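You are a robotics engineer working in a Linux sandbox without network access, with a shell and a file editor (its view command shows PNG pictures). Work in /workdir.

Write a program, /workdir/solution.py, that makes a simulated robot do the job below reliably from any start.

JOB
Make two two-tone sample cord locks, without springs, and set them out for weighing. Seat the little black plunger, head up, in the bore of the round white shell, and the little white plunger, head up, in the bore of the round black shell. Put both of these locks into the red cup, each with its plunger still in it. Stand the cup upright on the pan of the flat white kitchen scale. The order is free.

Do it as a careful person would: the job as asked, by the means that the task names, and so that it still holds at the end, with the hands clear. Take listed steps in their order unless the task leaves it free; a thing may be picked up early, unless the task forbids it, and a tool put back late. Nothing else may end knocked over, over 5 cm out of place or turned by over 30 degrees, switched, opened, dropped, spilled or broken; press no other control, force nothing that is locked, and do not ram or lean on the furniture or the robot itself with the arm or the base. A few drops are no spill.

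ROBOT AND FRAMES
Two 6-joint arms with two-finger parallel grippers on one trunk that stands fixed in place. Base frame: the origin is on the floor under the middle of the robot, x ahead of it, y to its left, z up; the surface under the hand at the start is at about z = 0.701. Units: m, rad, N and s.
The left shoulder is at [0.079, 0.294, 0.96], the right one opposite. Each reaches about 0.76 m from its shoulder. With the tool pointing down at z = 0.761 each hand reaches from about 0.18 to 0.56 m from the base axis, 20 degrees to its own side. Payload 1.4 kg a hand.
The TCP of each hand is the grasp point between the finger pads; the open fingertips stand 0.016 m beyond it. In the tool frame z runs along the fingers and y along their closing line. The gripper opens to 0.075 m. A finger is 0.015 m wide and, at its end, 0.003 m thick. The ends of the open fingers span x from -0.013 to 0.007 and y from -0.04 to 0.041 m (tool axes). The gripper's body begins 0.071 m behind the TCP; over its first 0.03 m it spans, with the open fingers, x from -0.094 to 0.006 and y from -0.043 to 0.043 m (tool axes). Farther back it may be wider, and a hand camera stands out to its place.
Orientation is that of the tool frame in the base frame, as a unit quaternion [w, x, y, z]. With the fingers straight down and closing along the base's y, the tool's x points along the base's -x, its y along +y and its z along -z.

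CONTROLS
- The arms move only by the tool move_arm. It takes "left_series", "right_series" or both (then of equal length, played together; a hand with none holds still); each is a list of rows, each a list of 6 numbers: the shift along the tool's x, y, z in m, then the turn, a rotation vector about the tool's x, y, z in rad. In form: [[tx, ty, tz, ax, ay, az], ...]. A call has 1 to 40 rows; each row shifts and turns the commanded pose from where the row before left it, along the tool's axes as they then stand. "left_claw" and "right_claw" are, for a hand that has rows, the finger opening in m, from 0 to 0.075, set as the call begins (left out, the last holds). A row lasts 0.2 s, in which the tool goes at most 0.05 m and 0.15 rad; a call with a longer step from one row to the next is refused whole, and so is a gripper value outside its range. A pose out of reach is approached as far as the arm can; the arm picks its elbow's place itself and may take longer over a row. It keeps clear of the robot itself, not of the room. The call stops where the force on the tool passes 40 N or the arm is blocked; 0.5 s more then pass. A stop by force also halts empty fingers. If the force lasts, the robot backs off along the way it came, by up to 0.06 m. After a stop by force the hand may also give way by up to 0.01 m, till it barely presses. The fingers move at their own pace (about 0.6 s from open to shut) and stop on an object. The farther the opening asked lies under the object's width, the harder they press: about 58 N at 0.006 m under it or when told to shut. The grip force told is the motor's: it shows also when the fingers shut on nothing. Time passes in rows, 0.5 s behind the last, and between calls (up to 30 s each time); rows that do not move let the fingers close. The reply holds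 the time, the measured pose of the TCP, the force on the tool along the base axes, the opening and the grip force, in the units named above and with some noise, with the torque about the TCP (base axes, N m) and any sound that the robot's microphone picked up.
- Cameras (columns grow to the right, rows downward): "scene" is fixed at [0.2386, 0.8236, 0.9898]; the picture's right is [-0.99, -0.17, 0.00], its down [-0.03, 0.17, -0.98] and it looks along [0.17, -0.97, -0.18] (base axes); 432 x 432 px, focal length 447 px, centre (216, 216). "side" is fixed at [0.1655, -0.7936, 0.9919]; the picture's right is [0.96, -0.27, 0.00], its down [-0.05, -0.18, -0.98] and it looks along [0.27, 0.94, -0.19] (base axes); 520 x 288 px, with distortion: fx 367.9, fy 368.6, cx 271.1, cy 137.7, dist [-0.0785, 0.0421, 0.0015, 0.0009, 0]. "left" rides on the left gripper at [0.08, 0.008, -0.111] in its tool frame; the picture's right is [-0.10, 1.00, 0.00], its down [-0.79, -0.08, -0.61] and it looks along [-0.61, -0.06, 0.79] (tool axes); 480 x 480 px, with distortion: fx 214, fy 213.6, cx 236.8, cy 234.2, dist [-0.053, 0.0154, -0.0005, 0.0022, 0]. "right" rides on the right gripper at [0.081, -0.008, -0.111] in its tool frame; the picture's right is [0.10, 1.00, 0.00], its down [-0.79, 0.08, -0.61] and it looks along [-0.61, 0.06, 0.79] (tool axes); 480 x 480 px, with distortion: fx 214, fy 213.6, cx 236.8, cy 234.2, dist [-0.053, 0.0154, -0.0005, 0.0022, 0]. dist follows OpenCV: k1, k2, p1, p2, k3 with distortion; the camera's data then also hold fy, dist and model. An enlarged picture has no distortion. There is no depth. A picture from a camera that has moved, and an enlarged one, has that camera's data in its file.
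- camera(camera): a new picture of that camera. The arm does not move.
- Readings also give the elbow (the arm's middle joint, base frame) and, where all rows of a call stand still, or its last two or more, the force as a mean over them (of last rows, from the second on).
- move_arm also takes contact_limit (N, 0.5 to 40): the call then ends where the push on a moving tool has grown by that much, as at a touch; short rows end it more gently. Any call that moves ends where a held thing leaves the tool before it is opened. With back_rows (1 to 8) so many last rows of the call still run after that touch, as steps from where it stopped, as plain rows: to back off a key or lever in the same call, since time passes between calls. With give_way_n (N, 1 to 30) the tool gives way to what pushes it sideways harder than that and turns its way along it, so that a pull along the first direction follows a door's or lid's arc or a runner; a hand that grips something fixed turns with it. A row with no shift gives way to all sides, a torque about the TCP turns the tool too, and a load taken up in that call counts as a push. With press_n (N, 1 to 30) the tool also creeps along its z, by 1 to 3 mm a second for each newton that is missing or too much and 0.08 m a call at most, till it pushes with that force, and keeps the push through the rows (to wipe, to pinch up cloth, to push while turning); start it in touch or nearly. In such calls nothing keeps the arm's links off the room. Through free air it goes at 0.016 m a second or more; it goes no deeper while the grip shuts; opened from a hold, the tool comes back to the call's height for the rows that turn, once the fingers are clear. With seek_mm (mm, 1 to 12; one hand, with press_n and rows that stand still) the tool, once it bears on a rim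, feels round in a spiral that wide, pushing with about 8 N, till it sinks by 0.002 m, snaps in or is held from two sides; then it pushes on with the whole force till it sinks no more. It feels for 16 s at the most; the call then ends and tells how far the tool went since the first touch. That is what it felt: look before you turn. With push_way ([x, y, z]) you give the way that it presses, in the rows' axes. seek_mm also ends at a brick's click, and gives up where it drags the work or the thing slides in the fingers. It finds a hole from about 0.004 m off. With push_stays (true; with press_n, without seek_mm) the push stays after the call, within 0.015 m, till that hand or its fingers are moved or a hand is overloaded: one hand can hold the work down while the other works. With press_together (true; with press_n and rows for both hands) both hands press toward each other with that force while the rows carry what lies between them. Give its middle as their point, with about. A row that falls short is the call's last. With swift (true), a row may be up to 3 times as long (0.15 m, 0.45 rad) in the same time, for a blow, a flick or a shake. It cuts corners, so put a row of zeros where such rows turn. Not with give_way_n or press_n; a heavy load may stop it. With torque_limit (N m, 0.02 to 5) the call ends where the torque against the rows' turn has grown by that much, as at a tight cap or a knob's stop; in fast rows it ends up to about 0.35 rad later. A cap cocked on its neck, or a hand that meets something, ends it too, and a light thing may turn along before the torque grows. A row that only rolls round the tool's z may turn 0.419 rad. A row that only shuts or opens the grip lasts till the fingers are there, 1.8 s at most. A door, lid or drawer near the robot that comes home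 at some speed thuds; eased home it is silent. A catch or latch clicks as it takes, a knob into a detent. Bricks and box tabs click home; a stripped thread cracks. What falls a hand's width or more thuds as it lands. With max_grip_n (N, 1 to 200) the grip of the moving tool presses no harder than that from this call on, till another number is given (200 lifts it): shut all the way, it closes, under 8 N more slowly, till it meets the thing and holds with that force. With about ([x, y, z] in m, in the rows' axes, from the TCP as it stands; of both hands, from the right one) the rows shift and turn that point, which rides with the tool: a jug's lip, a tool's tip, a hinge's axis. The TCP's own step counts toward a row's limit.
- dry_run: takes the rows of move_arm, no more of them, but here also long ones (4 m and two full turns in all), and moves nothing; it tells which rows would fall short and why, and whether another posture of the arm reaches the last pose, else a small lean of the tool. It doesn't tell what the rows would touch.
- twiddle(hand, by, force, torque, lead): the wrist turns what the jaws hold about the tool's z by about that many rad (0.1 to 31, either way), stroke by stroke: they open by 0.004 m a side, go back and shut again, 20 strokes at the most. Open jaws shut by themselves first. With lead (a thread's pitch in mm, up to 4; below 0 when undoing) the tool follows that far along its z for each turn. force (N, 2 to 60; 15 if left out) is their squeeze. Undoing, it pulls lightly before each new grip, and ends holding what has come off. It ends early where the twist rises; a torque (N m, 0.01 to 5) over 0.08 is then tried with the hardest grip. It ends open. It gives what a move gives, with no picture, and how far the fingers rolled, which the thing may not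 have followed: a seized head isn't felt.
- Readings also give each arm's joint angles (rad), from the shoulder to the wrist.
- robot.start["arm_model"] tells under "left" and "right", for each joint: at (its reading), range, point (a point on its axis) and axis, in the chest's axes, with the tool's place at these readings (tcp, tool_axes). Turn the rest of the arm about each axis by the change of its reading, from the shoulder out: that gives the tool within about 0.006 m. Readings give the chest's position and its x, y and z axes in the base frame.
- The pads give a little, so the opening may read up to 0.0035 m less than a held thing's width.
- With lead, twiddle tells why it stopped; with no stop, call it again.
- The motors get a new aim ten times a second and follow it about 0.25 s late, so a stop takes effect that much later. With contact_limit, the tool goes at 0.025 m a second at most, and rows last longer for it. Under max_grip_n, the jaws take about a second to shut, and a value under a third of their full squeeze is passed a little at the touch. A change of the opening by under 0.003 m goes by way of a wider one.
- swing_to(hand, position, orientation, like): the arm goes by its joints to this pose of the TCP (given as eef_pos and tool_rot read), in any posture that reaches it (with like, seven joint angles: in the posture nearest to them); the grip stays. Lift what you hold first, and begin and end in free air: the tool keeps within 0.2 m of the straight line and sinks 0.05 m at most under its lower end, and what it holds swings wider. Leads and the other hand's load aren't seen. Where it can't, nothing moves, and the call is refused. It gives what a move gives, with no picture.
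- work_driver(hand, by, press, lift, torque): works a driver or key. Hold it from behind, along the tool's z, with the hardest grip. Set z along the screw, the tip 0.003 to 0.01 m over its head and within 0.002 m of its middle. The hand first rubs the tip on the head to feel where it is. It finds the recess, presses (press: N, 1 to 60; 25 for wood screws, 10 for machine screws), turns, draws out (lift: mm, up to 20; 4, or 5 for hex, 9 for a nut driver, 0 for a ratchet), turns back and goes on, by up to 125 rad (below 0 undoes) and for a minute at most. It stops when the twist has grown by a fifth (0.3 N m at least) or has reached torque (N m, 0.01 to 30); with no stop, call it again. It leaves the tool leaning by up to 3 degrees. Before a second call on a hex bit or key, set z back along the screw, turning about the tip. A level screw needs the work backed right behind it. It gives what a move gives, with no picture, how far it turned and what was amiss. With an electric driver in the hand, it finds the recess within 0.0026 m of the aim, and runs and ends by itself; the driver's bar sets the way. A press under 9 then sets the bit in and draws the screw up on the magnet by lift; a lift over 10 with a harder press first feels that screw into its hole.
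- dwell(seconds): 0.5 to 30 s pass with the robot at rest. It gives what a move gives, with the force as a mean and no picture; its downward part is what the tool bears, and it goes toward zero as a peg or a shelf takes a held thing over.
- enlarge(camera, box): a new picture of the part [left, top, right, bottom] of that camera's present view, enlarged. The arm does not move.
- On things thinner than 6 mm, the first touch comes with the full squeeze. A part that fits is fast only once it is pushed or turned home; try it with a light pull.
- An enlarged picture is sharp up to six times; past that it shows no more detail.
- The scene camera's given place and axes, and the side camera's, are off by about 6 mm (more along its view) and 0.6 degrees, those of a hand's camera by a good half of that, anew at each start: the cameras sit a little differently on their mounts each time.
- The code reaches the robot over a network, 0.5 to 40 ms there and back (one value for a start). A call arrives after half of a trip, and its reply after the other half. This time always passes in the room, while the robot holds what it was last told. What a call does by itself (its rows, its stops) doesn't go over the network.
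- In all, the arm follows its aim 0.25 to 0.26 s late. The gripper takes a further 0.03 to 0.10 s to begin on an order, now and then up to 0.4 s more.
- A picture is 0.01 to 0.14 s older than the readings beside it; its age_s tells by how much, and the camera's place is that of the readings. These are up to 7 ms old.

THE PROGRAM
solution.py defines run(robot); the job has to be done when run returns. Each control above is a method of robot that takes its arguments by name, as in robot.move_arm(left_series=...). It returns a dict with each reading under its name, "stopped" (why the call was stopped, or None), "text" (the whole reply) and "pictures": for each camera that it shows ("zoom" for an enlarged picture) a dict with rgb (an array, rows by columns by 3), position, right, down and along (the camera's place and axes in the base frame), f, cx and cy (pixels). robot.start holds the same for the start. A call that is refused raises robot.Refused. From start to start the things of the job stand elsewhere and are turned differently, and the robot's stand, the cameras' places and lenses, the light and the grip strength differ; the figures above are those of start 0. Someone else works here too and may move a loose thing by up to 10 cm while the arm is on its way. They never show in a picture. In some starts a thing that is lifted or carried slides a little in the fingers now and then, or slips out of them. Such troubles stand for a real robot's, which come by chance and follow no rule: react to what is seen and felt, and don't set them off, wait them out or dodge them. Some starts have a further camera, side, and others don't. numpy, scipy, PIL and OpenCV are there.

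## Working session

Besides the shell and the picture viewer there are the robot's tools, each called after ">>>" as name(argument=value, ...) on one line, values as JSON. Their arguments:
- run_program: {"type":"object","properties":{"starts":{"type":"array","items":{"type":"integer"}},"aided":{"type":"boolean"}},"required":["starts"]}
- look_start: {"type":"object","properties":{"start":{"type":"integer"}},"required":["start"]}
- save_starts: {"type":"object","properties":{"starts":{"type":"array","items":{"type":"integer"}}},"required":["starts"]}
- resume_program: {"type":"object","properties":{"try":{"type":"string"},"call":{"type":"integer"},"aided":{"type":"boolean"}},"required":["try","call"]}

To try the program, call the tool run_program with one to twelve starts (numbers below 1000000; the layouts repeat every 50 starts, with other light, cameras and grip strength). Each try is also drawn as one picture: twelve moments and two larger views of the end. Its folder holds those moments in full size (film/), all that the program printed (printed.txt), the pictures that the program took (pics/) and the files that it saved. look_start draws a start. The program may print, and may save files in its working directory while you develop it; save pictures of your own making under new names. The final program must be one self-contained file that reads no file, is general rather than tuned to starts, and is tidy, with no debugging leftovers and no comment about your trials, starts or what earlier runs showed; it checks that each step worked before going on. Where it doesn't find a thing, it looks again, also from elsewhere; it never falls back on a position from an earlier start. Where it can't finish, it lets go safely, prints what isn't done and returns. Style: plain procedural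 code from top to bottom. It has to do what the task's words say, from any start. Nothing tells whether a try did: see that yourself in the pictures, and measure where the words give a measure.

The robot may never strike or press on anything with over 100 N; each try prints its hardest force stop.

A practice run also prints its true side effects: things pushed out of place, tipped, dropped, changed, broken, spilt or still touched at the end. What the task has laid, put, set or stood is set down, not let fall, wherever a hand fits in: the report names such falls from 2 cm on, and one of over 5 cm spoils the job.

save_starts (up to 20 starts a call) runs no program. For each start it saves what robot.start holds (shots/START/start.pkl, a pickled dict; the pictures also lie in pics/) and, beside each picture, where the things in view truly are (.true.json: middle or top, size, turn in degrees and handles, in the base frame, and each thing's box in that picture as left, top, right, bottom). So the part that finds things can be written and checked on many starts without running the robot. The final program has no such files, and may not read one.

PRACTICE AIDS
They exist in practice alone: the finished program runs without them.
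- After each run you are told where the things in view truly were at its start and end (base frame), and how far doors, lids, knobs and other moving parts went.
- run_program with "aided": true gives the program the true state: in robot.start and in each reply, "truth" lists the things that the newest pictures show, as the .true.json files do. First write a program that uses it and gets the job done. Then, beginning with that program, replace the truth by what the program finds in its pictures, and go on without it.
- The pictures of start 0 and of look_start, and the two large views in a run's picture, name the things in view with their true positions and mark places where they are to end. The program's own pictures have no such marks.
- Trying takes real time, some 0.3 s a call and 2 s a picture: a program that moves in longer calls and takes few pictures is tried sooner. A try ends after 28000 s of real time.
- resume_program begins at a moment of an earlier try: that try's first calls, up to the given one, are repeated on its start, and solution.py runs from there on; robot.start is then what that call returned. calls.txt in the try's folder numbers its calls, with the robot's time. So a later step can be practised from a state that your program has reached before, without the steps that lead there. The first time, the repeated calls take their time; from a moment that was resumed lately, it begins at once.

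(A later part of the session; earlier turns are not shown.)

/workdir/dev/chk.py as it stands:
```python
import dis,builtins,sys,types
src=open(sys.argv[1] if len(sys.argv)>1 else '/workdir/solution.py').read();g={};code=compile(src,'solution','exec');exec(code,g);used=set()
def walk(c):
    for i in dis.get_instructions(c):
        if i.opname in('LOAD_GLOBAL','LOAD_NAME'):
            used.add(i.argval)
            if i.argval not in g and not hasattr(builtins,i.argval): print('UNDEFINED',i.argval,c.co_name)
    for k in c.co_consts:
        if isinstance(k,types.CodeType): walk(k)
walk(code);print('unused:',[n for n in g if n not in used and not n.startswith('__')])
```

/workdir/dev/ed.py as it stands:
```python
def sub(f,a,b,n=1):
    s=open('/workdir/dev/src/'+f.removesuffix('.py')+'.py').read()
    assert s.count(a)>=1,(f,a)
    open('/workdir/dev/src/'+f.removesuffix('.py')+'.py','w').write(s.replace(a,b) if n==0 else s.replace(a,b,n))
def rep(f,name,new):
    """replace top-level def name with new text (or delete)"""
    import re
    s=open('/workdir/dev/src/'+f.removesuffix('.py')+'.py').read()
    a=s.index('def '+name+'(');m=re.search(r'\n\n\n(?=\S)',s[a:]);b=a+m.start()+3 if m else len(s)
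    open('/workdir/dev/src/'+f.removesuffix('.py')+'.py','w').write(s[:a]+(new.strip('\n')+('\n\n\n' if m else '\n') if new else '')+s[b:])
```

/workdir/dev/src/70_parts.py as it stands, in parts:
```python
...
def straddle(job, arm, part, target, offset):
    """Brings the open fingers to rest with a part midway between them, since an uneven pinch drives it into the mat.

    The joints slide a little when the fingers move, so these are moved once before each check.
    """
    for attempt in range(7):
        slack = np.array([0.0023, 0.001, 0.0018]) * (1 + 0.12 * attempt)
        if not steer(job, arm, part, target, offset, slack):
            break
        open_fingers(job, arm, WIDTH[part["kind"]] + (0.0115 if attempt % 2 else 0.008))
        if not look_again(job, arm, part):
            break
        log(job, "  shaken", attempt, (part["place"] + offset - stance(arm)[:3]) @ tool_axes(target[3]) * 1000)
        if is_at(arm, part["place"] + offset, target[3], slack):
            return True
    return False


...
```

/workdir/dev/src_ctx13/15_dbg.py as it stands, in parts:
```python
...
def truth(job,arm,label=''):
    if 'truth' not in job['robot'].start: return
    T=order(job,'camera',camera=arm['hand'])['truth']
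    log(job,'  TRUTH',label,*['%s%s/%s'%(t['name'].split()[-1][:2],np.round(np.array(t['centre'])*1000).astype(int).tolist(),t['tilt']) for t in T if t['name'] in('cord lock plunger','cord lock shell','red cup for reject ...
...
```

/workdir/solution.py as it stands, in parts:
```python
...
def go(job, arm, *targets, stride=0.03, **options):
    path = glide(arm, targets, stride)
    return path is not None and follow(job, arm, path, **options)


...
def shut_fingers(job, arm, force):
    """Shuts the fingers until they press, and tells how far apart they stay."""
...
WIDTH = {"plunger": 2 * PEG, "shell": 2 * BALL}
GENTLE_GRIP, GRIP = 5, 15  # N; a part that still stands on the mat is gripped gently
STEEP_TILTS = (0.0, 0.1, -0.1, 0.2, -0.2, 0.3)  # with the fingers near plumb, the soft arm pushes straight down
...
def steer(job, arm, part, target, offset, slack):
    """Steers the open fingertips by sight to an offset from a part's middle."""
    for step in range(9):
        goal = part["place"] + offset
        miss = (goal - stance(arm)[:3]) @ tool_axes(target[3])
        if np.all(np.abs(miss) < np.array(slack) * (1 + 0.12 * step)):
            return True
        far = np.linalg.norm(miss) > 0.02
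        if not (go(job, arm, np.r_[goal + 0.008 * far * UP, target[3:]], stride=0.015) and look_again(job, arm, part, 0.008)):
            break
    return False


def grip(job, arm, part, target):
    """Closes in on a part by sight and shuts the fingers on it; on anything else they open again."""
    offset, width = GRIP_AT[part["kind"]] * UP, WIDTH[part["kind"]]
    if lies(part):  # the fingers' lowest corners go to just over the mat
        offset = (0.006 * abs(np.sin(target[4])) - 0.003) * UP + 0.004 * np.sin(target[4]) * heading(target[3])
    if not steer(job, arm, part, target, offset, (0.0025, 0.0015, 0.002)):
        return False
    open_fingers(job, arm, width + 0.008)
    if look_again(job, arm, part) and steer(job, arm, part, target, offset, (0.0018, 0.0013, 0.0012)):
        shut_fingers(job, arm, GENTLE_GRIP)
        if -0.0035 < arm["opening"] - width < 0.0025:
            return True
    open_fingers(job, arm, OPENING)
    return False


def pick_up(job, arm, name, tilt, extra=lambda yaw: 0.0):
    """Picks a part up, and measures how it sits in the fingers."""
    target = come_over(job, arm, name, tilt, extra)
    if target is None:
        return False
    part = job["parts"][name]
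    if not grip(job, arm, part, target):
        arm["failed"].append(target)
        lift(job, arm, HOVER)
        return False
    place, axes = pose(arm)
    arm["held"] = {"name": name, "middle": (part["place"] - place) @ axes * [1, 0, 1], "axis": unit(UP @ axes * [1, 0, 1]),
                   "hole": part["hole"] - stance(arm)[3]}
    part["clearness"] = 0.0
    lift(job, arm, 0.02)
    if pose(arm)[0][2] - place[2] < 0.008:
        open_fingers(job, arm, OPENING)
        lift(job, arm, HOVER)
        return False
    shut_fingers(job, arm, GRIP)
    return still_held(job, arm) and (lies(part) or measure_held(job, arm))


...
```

```bash
cd /workdir; cp dev/clean_063.py solution.py; grep -H "GRIP " runs/076_*/log.txt | sed 's/runs.076_start//; s/.log.txt//; s/#[0-9]* GRIP//; s/  */ /g; s/miss //; s/shut //; s/00 / /g' | cut -c1-130
```

```text
0: 60.1 D left [ 0.1 -0.9 0.4] t 8 [-1.3 0. 2.2] 8.6 21.6 ([312, -17, 709], 0) ([313, -17, 709], 1)
0: 68.4 E left [2.2 0.9 0.4] t 6 [-0.2 -0.4 -0.3] 9.0 9.8 ([313, -17, 709], 0) ([312, -18, 709], 0)
0: 80.0 D left [0.8 0.3 1.2] t 9 [-0.1 -0.2 0.1] 9.1 9.2 ([312, -18, 709], 0) ([312, -18, 709], 2)
0: 89.7 E left [ 0.9 -0.2 0.1] t 8 [ 0.1 -0.2 -0.1] 8.9 15.8 ([312, -17, 709], 0) ([312, -17, 709], 1)
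0:101.7 D left [-0.5 -0.8 -0.6] t 10 [-1.4 -0.5 1.5] 9.1 9.0 ([312, -17, 709], 0) ([313, -17, 709], 2)
0:110.9 E left [-2.1 0.3 -0.7] t 7 [0.2 0.6 0.1] 9.0 15.7 ([313, -17, 709], 0) ([313, -17, 709], 1)
0:121.4 D left [ 1.1 -0.7 0.1] t 8 [-0.7 -0.2 0.9] 9.4 4.7 ([313, -17, 709], 0) ([314, -17, 709], 2)
0:129.8 E left [ 1.3 -0.4 0.9] t 6 [-0.4 0. 0.4] 9.0 13.5 ([313, -17, 709], 0) ([314, -17, 709], 2)
0:145.7 D left [-1.6 0.6 1.9] t 14 [ 0.3 -0.6 0.2] 8.9 9.6 ([313, -17, 709], 0) ([313, -18, 709], 1)
0:154.1 E left [ 0.2 -0.9 -0.3] t 6 [-0.3 0.1 0.4] 8.6 35.4 ([313, -18, 709], 0) ([314, -17, 709], 3)
0:184.2 D right [ 2.2 -0.1 -0.8] t 7 [-0.5 -0.2 -0.1] 8.4 22.2 ([287, -134, 709], 0) ([287, -134, 709], 1)
0:198.5 E right [ 1.9 -1.1 1.5] t 12 [-0.1 -0.1 0.6] 8.8 11.0 ([287, -134, 709], 0) ([287, -133, 709], 6)
0:208.2 D right [ 2.2 -0.7 0.4] t 7 [0.5 0.1 0.1] 8.9 6.6 ([287, -134, 709], 0) ([287, -134, 709], 3)
0:219.8 E right [-0.9 0.5 -1.2] t 9 [-0.2 -0.2 -0.3] 8.4 23.2 ([287, -134, 709], 0) ([287, -135, 709], 2)
0:232.7 D right [-2. -0.6 -1.2] t 11 [-0. -0.1 0. ] 9.2 6.4 ([287, -135, 709], 0) ([286, -134, 709], 2)
0:245.4 E right [ 1.9 0.7 -0.4] t 10 [-0.6 0.4 0.7] 8.3 34.2 ([287, -135, 709], 0) ([286, -135, 709], 1)
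0:256.9 D right [ 2.1 0.4 -0.2] t 9 [-0.4 0.1 0.4] 8.3 33.8 ([286, -134, 709], 0) ([287, -134, 709], 2)
0:265.3 E right [-1.4 -0.6 -0.2] t 6 [ 1.6 -0.2 -0.7] 8.6 33.1 ([286, -134, 709], 0) ([286, -134, 709], 2)
0:281.1 D right [-0.2 -0.1 -0.9] t 14 [-1.2 -0.5 -0.1] 8.2 41.4 ([286, -135, 709], 0) ([286, -135, 709], 0)
0:289.9 E right [-0.2 -0.9 -1.7] t 6 [-0.1 -0. 0. ] 8.3 38.0 ([286, -135, 709], 0) ([286, -134, 709], 2)
35: 61.4 D right [0.2 0.1 0.3] t 7 [ 0.5 -1.1 -1.3] 8.9 8.5 ([337, -123, 709], 0) ([336, -124, 709], 1)
35: 79.4 E right [ 0.1 -0.4 -0.3] t 16 [ 0.3 -0.6 -0.4] 8.9 12.8 ([336, -124, 709], 0) ([336, -124, 709], 0)
35: 93.2 D right [ 0.2 -0.2 1.3] t 12 [-0. 0.1 -0.9] 8.9 8.5 ([336, -124, 709], 0) ([336, -124, 709], 2)
35:105.9 E right [-0.4 1. -1.1] t 10 [-1. 0.1 0.2] 8.6 32.5 ([336, -124, 709], 0) ([336, -124, 709], 0)
35:120.5 D right [-0.3 -0.2 -0. ] t 12 [ 0.2 -0.3 -0. ] 8.4 34.6 ([336, -124, 709], 0) ([336, -124, 709], 0)
35:133.6 E right [ 0.2 -0.6 1. ] t 11 [ 0.1 -0.2 0.1] 8.4 31.9 ([336, -124, 709], 0) ([336, -124, 709], 0)
35:151.7 D right [-0.6 -0.6 0.7] t 16 [-0.5 0.2 -0.3] 8.4 36.7 ([336, -124, 709], 0) ([337, -123, 709], 0)
35:164.1 E right [-0.7 0. -0.1] t 10 [-0. 0. 0.] 8.4 33.1 ([337, -123, 709], 0) ([337, -123, 709], 0)
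35:177.3 D right [-0.7 0.6 0.4] t 11 [ 0.2 -0.7 0.1] 8.9 8.2 ([337, -123, 709], 0) ([336, -124, 709], 0)
35:186.6 E right [-0. 0.4 0.5] t 7 [-0.3 0.4 0.1] 8.9 12.6 ([336, -124, 709], 0) ([337, -124, 709], 1)
35:209.1 D right [-0.9 0.2 -0.6] t 8 [ 0.5 -0.4 -0.1] 8.9 8.3 ([311, -82, 709], 0) ([311, -82, 709], 0)
35:218.5 E right [-1.8 -0.8 -1.8] t 7 [-0.1 -0.3 0.3] 8.9 15.0 ([311, -82, 709], 0) ([310, -82, 709], 0)
35:231.6 D right [-0.2 0.2 1.1] t 11 [ 0.9 1.3 -0.5] 8.4 36.8 ([310, -82, 709], 0) ([309, -82, 709], 1)
35:243.3 E right [-0.3 -0.7 0.7] t 9 [ 0.1 -0.2 0.1] 8.6 30.3 ([309, -82, 709], 0) ([309, -82, 709], 1)
35:254.3 D right [1.2 0.9 1.5] t 9 [ 0.3 -1.1 1.9] 8.6 18.4 ([309, -82, 709], 0) ([311, -81, 709], 3)
36: 59.6 D left [-0.3 1. -0.8] t 11 [-3.7 -0. 1.6] 9.1 6.1 ([301, -19, 709], 0) ([302, -21, 710], 4)
36: 73.5 E left [-1.2 1.1 -0.9] t 12 [-0. 0.2 0.1] 8.7 19.2 ([303, -21, 709], 0) ([302, -21, 709], 2)
36: 83.6 D left [-0.8 -0. -1.3] t 8 [ 0.7 -0.1 -0.3] 8.4 19.9 ([302, -21, 709], 0) ([302, -20, 709], 0)
36: 98.2 E left [ 1.9 -0.5 0.8] t 12 [ 1. -0.5 1.6] 8.4 34.2 ([302, -21, 709], 0) ([302, -21, 709], 2)
36:113.0 D left [1.7 0.6 1.9] t 13 [-1.4 -0.3 1.7] 8.7 6.6 ([302, -21, 709], 0) ([301, -21, 709], 4)
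36:123.4 E left [ 0.7 -0.2 0.3] t 8 [-0.1 0. 0.1] 8.7 16.9 ([302, -21, 709], 0) ([302, -21, 709], 1)
36:133.3 D left [-0.3 -0.3 -1.4] t 8 [ 0. -0.1 -0. ] 8.7 19.4 ([302, -21, 709], 0) ([302, -21, 709], 1)
36:145.7 E left [-1.2 -0.2 -1.9] t 10 [ 0.6 -0.3 -0.2] 8.4 33.2 ([302, -21, 709], 0) ([302, -21, 709], 1)
36:156.1 D left [-1.1 -0.6 -1.2] t 8 [ 0.8 0.9 -0.1] 8.7 8.8 ([302, -21, 709], 0) ([302, -20, 709], 2)
36:170.8 E left [-1.6 0.4 -0.4] t 12 [-1.9 0.2 1.3] 8.7 16.0 ([301, -20, 709], 0) ([302, -20, 709], 2)
36:203.8 D right [ 1.6 0.8 -0.4] t 7 [-1.1 -0.5 -0.6] 8.4 40.9 ([227, -116, 709], 0) ([228, -116, 709], 0)
36:216.8 E right [2.6 1. 0.8] t 11 [-0.1 -0.3 0.4] 8.4 37.0 ([228, -116, 709], 0) ([229, -117, 709], 1)
36:227.6 D right [-0.7 0.9 0.5] t 9 [-0.1 -0. 0. ] 9.1 9.5 ([230, -117, 709], 0) ([231, -117, 709], 2)
36:239.2 E right [1.7 0.5 0.8] t 9 [-0.3 0.4 -0.3] 8.4 37.7 ([231, -117, 709], 0) ([231, -117, 709], 0)
36:255.3 D right [-0.2 -0.3 -1.4] t 14 [-1.2 0.2 0. ] 8.7 25.9 ([231, -117, 709], 0) ([230, -117, 709], 1)
36:269.2 E right [1.1 0.7 0.3] t 12 [-0.2 -0.1 0.5] 8.4 40.2 ([230, -117, 709], 0) ([231, -118, 709], 1)
36:278.0 D right [ 0.4 0.5 -1.7] t 7 [-0.2 -0.5 -0.2] 8.4 39.0 ([231, -118, 709], 0) ([231, -117, 709], 0)
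36:293.4 E right [-2.2 -0.9 -0.9] t 13 [ 0. -0.5 -0.2] 9.1 11.6 ([231, -117, 709], 0) ([231, -117, 709], 1)
36:307.7 D right [ 1.7 0. -1.9] t 12 [-0.7 -0.6 0.1] 8.7 19.7 ([231, -117, 709], 0) ([231, -118, 709], 1)
36:319.3 E right [-1.5 -0.3 0.7] t 9 [-0.5 -0.2 0.7] 8.4 38.9 ([231, -117, 709], 0) ([231, -117, 709], 2)
42: 88.2 D right [ 0.1 -0.5 0.3] t 12 [ 0.4 2.3 -0.3] 8.9 8.4 ([331, -147, 709], 0) ([329, -148, 709], 0)
42:100.5 E right [0.3 0.9 0.6] t 10 [-1. -0.2 0.4] 8.4 34.3 ([329, -148, 709], 0) ([329, -148, 709], 5)
42:114.3 D right [-0.8 -0.6 -0.4] t 12 [ 0.9 -0.3 -0.1] 8.4 35.3 ([329, -148, 709], 0) ([329, -148, 709], 0)
42:123.2 E right [ 0.6 0.6 -1.4] t 7 [-0.1 0. -0.3] 8.4 32.0 ([329, -148, 709], 0) ([329, -148, 709], 3)
42:145.9 D right [ 0.7 0.7 -0.3] t 20 [-0.8 0.5 -0.3] 8.7 8.4 ([329, -148, 709], 0) ([329, -148, 709], 1)
42:159.3 E right [ 1.3 -0.5 1.2] t 11 [-0.2 1.2 -0.2] 8.4 33.1 ([329, -148, 709], 0) ([328, -149, 709], 2)
42:171.2 D right [0.2 0.6 1.8] t 10 [0.7 0.8 0.4] 8.4 31.7 ([328, -149, 709], 0) ([328, -149, 709], 1)
42:187.9 E right [ 0.5 1. -0.2] t 14 [-0.1 -0.2 0.3] 8.7 10.8 ([328, -149, 709], 0) ([329, -149, 709], 3)
42:199.9 D right [-0.4 -0. 1.3] t 10 [0.2 0.8 0.2] 8.9 8.0 ([329, -149, 709], 0) ([328, -150, 709], 2)
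42:208.3 E right [ 0.7 0.6 -0.9] t 6 [-0.6 -0.5 0.1] 8.6 14.7 ([328, -149, 709], 0) ([329, -149, 709], 3)
5: 67.8 D right [-1.6 0.4 -1.8] t 10 [ 0. 0.5 -0. ] 9.0 9.3 ([394, -16, 709], 0) ([394, -16, 709], 1)
5: 77.8 E right [-0.7 0.4 1.1] t 8 [ 0. 0. -0.] 8.2 34.5 ([394, -16, 709], 0) ([394, -16, 709], 1)
5:106.4 D right [-2.6 -0.6 -0.1] t 26 [-0.3 1.2 -0.1] 9.0 9.0 ([394, -16, 709], 0) ([394, -16, 709], 6)
5:121.6 E right [0.7 0.2 1.3] t 13 [-0.2 0. 0.2] 8.2 34.8 ([394, -16, 709], 0) ([394, -16, 709], 2)
5:132.7 D right [ 0.3 0.1 -0.3] t 9 [-0.1 -0.8 0.1] 9.4 4.0 ([394, -16, 709], 0) ([394, -16, 709], 1)
5:143.7 E right [-1.6 -0.6 -0.3] t 9 [0.2 0.3 0.9] 8.6 17.8 ([394, -16, 709], 0) ([394, -15, 709], 4)
5:164.1 D right [ 0.4 1. -1.1] t 18 [ 0.4 -0.1 -0.1] 8.6 18.6 ([394, -16, 709], 0) ([395, -17, 709], 0)
5:176.9 E right [ 1.7 -0.7 1.6] t 11 [-0.2 0.5 0.2] 8.2 37.4 ([395, -17, 709], 0) ([395, -16, 709], 3)
5:191.6 D right [ 0.8 -0. 1.4] t 12 [-0.1 0.4 0. ] 9.0 8.9 ([395, -17, 709], 0) ([395, -16, 709], 1)
5:209.1 E right [ 0.2 0.2 -0.2] t 15 [ 0.3 -0. -0.1] 8.2 35.6 ([395, -17, 709], 0) ([395, -17, 709], 1)
5:226.2 D right [-0.8 0.2 -0.2] t 8 [-0.1 -0. 0. ] 9.0 8.4 ([283, -115, 709], 0) ([283, -115, 709], 0)
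5:240.0 E right [-0.4 -0.8 0.5] t 12 [-0.9 -0.7 -0.5] 8.6 32.7 ([283, -115, 709], 0) ([283, -115, 709], 2)
5:253.1 D right [ 1.7 -0.3 1. ] t 11 [-1.1 0.1 0.4] 8.6 17.7 ([283, -115, 709], 0) ([283, -115, 709], 2)
5:265.6 E right [ 1.2 -0.1 0.9] t 10 [-1. 0. 1.1] 8.6 32.6 ([283, -115, 709], 0) ([283, -115, 709], 1)
5:279.6 D right [-0.8 0.1 1. ] t 12 [ 2.5 -0.1 0. ] 9.0 8.5 ([283, -115, 709], 0) ([283, -115, 709], 1)
5:292.7 E right [0.3 1. 1.4] t 11 [ 0. -0.1 0.1] 8.6 22.2 ([283, -115, 709], 0) ([283, -116, 709], 0)
5:307.3 D right [ 1.3 0.2 -1.3] t 12 [-0.9 0.1 -0.3] 9.0 19.3 ([283, -116, 709], 0) ([283, -116, 709], 1)
5:319.8 E right [1.7 0. 1.6] t 10 [-1.6 -0.1 1.2] 8.6 36.7 ([283, -116, 709], 0) ([283, -116, 709], 0)
5:330.3 D right [-1.4 -0.2 -1.9] t 8 [ 0. 0. -0.] 9.0 9.1 ([283, -116, 709], 0) ([283, -116, 709], 2)
5:339.4 E right [ 0.1 0.4 -1.1] t 7 [-0. -0.1 -0. ] 9.0 15.3 ([283, -116, 709], 0) ([283, -116, 709], 2)
714: 73.3 D right [-0.5 -0.6 1. ] t 20 [-0. -0.7 0.8] 8.7 9.1 ([392, -95, 709], 0) ([392, -95, 709], 0)
714: 82.9 E right [ 0.5 -0.9 -0.9] t 7 [-0.1 0.1 0.1] 8.8 11.8 ([392, -95, 709], 0) ([392, -95, 709], 5)
714: 97.5 D right [ 1. -0.1 -0.1] t 12 [-0.5 -0.1 0.1] 8.7 9.3 ([392, -95, 709], 0) ([392, -95, 709], 0)
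714:112.0 E right [-0.3 -0.8 0.4] t 12 [0.7 1.3 0.7] 9.2 9.5 ([392, -95, 709], 0) ([391, -96, 709], 11)
714:132.2 D right [0.4 0.1 0.9] t 9 [-0.7 -1.1 -0.1] 9.0 9.0 ([341, -51, 709], 0) ([343, -51, 709], 2)
714:144.3 E right [-1.8 -0.1 0.5] t 10 [0.3 0.2 1.3] 8.5 33.7 ([343, -51, 709], 0) ([343, -51, 709], 2)
714:153.7 D right [-0.6 1. 0.8] t 7 [0.3 0.2 0.1] 8.7 19.9 ([343, -51, 709], 0) ([344, -52, 709], 1)
714:165.0 E right [ 2.3 -0.5 0.2] t 9 [-0.3 0. -0.1] 8.5 32.8 ([344, -52, 709], 0) ([344, -51, 709], 2)
714:173.1 D right [ 0.5 -0.2 -0.3] t 6 [ 0.1 -0.5 0. ] 9.0 9.5 ([344, -51, 709], 0) ([344, -51, 709], 2)
714:185.8 E right [0.5 0.2 1.5] t 10 [-0.8 0. 0.3] 8.5 35.3 ([344, -51, 709], 0) ([344, -51, 709], 1)
714:198.4 D right [-2.3 0.2 0.4] t 10 [1.6 0.5 0.9] 9.0 9.5 ([344, -51, 709], 0) ([343, -52, 709], 2)
714:212.4 E right [ 1. -0.2 1. ] t 12 [ 0. -0.3 0. ] 8.5 35.0 ([343, -52, 709], 0) ([343, -52, 709], 2)
714:225.6 D right [ 0.6 1. -0.4] t 11 [0.7 0.4 1.2] 9.0 9.7 ([343, -52, 709], 0) ([343, -54, 709], 1)
714:233.8 E right [-1.1 0.5 -0.9] t 6 [ 1.3 0.4 -0.7] 8.5 33.8 ([343, -53, 709], 0) ([343, -54, 709], 0)
```

```bash
cd /workdir; python3 - <<'E'
exec(open('dev/ed.py').read())
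sub('70_parts','GENTLE_GRIP, GRIP = 5, 15  # N; a part that still stands on the mat is gripped gently','GRIP = 15  # N')
sub('70_parts','shut_fingers(job, arm, GENTLE_GRIP)','shut_fingers(job, arm, GRIP)')
sub('70_parts','since an uneven pinch drives it into the mat.','as an uneven pinch may tip it or wedge it.')
sub('70_parts','''    shut_fingers(job, arm, GRIP)
    truth(job, arm, "lifted")''','''    shut_fingers(job, arm, GRIP)  # if the part has stayed behind, they now shut on nothing
    truth(job, arm, "lifted")''')
sub('70_parts','''        if not (go(job, arm, np.r_[goal + 0.008 * far''','''        if not (go(job, arm, np.r_[goal + 0.008 * far''')
E
grep -n "GENTLE" dev/src/*.py; python3 dev/strip.py; python3 dev/chk.py; cp solution.py dev/clean_077.py; diff dev/clean_063.py solution.py
```

```text
dev/src/75_cup.py:160:        stand_still(job, arm, 2, max_grip_n=GENTLE_GRIP, **{arm["hand"] + "_claw": opening})
2036 lines; longest 140
UNDEFINED GENTLE_GRIP pinch_cup
unused: ['run']
1319c1319
< GENTLE_GRIP, GRIP = 5, 15  # N; a part that still stands on the mat is gripped gently
---
> GRIP = 15  # N
1434a1435,1440
> def is_at(arm, goal, yaw, slack):
>     """Whether the fingertips are at a goal, within a slack ahead, sideways and in height."""
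>     miss = (goal - stance(arm)[:3]) @ tool_axes(yaw)
>     return np.all(np.abs(miss) < slack)
> 
> 
1439,1440c1445
<         miss = (goal - stance(arm)[:3]) @ tool_axes(target[3])
<         if np.all(np.abs(miss) < np.array(slack) * (1 + 0.12 * step)):
---
>         if is_at(arm, goal, target[3], np.array(slack) * (1 + 0.12 * step)):
1442c1447
<         far = np.linalg.norm(miss) > 0.02
---
>         far = np.linalg.norm(goal - stance(arm)[:3]) > 0.02
1447a1453,1469
> def straddle(job, arm, part, target, offset):
>     """Brings the open fingers to rest with a part midway between them, as an uneven pinch may tip it or wedge it.
> 
>     The joints slide a little when the fingers move, so these are moved once before each check.
>     """
>     for attempt in range(7):
>         slack = np.array([0.0023, 0.001, 0.0018]) * (1 + 0.12 * attempt)
>         if not steer(job, arm, part, target, offset, slack):
>             break
>         open_fingers(job, arm, WIDTH[part["kind"]] + (0.0115 if attempt % 2 else 0.008))
>         if not look_again(job, arm, part):
>             break
>         if is_at(arm, part["place"] + offset, target[3], slack):
>             return True
>     return False
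> 
> 
1450c1472
<     offset, width = GRIP_AT[part["kind"]] * UP, WIDTH[part["kind"]]
---
>     offset = GRIP_AT[part["kind"]] * UP
1453,1458c1475,1477
<     if not steer(job, arm, part, target, offset, (0.0025, 0.0015, 0.002)):
<         return False
<     open_fingers(job, arm, width + 0.008)
<     if look_again(job, arm, part) and steer(job, arm, part, target, offset, (0.0018, 0.0013, 0.0012)):
<         shut_fingers(job, arm, GENTLE_GRIP)
<         if -0.0035 < arm["opening"] - width < 0.0025:
---
>     if straddle(job, arm, part, target, offset):
>         shut_fingers(job, arm, GRIP)
>         if -0.0035 < arm["opening"] - WIDTH[part["kind"]] < 0.0025:
1483c1502
<     shut_fingers(job, arm, GRIP)
---
>     shut_fingers(job, arm, GRIP)  # if the part has stayed behind, they now shut on nothing
```

```bash
cd /workdir; sed -n 135,185p dev/src/75_cup.py; sed -n 1,20p dev/src/75_cup.py
```

```text
def holds_cup(job, arm):
    """Whether the hand's camera sees red where the wall of the held cup should be."""
    picture, held = wide_view(job, arm), arm["held"]
    arc, toward = np.linspace(-0.5, 0.5, 9), arm["eye"] - held["middle"]
    rings = [ring(held["middle"] - depth * held["axis"], held["axis"], CUP - 0.16 * depth, arc, toward)[0]
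             for depth in (0.012, 0.018, 0.024)]
    across, down = np.clip(np.round(pixels(picture, tool_to_camera(arm, np.vstack(rings)))).astype(int), 0, 479).T
    red = (shades(np.log(picture["rgb"][down, across] + 4.0))[2] > 0.4).mean()
    trace("holds %.2f" % red, picture, [(tool_to_camera(arm, points), points) for points in rings])
    log(job, "  holds", float(red))
    job["cup"]["place"] = held_place(arm)
    return red > 0.6


def pinch_cup(job, arm, target):
    """Takes the cup by its side wall."""
    pinch = lambda: pinch_stance(job["cup"]["place"], *target[3:5], -np.sign(target[5]))
    if not travel(job, arm, hovering(target, HIGH)) or find_cup(job, arm) > 0.035:
        return False
    if not go(job, arm, shifted(pinch(), 0.06 * UP)) or find_cup(job, arm) > 0.012:
        return False
    go(job, arm, shifted(pinch(), 0.035 * UP), pinch(), stride=0.012)
    log(job, "  pinch miss", (1000 * (pinch() - stance(arm))[:3] @ tool_axes(target[3])).round(1))
    middle = job["cup"]["place"] + tool_axes(target[3])[:, 1] * ((stance(arm) - pinch())[:3] @ tool_axes(target[3])[:, 1])
    for opening in (0.0132, 0.0099, 0.0066, 0.0033):  # shut at once, the fingers would jolt the light cup
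        stand_still(job, arm, 2, max_grip_n=GENTLE_GRIP, **{arm["hand"] + "_claw": opening})
    shut_fingers(job, arm, GRIP)
    log(job, "  pinched", arm["opening"] * 1000)
    place, axes = pose(arm)
    arm["held"] = {"name": "cup", "middle": (middle - place) @ axes, "axis": job["cup"]["up"] @ axes}
    truth(job, arm, "pinched")
    return True


def move_cup(job, spot, arms=None):
    """Stands the cup on a spot or, if it meets no ground there, back where it stood."""
    cost, arm, first, second = plan_cup_move(job, spot, arms or job["arms"])
    log(job, "MOVE CUP", spot, cost, arm["hand"], first, second)
    if cost == np.inf:
        return
    if not (ready(job, arm) and pinch_cup(job, arm, first)):
        return arm["failed"].append(first)
    origin = job["cup"]["place"]
    lift(job, arm, 0.028 + max(0.0, ground_under(job, spot) - ground_under(job, origin)))
    truth(job, arm, "cup lifted")
    for target, place in ((second, spot), (first, origin)):
        if holds_cup(job, arm):
            travel(job, arm, carrying(arm, target, np.r_[place[:2], ground_under(job, place) + CUP_HEIGHT + 0.028]), "cup")
            truth(job, arm, "cup over")
        if not holds_cup(job, arm):
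            arm["failed"].append(first)


# ---------------------------------------------------------------- filling and moving the cup

CUP_FLOOR = 0.002
CUP_SPOTS = ((0.012, 0.55), (-0.01, 0.21))  # how far beyond the cup's middle each lock goes, and the tilt that fits there
CUP_REACH = 0.046  # how deep under the rim the fingers can take a lock's middle
PINCH_DEPTH, PINCH_ROLL = 0.017, 0.16


def filling_stance(job, arm, name):
    """The stance in which a lock stands in the cup, across from the lock that is already there."""
    others = [spot for tone, spot in job["filled"].items() if tone != name[1]]
    ahead, tilt = CUP_SPOTS[len(others)]
    floor = np.r_[job["cup"]["place"][:2], TABLE + CUP_HEIGHT - CUP_REACH + GRIP_AT["shell"]]
    yaws = [yaw for yaw in yaws_at(arm, floor) if all(np.linalg.norm(ahead * heading(yaw) - spot) > 0.0215 for spot in others)]
    targets = [np.r_[floor + ahead * heading(yaw), yaw, tilt, 0.0] for yaw in yaws]
    return best_of(arm, targets, obstacles(job, "cup", name)) if targets else (np.inf, None)
```

```bash
cd /workdir; python3 - <<'E'
exec(open('dev/ed.py').read())
sub('70_parts','GRIP = 15  # N','GENTLE_GRIP, GRIP = 5, 15  # N')
E
python3 dev/strip.py; python3 dev/chk.py; cp solution.py dev/clean_077.py; grep -n "GENTLE" solution.py
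```

```text
2036 lines; longest 140
unused: ['run']
1319:GENTLE_GRIP, GRIP = 5, 15  # N
1864:        stand_still(job, arm, 2, max_grip_n=GENTLE_GRIP, **{arm["hand"] + "_claw": opening})
```

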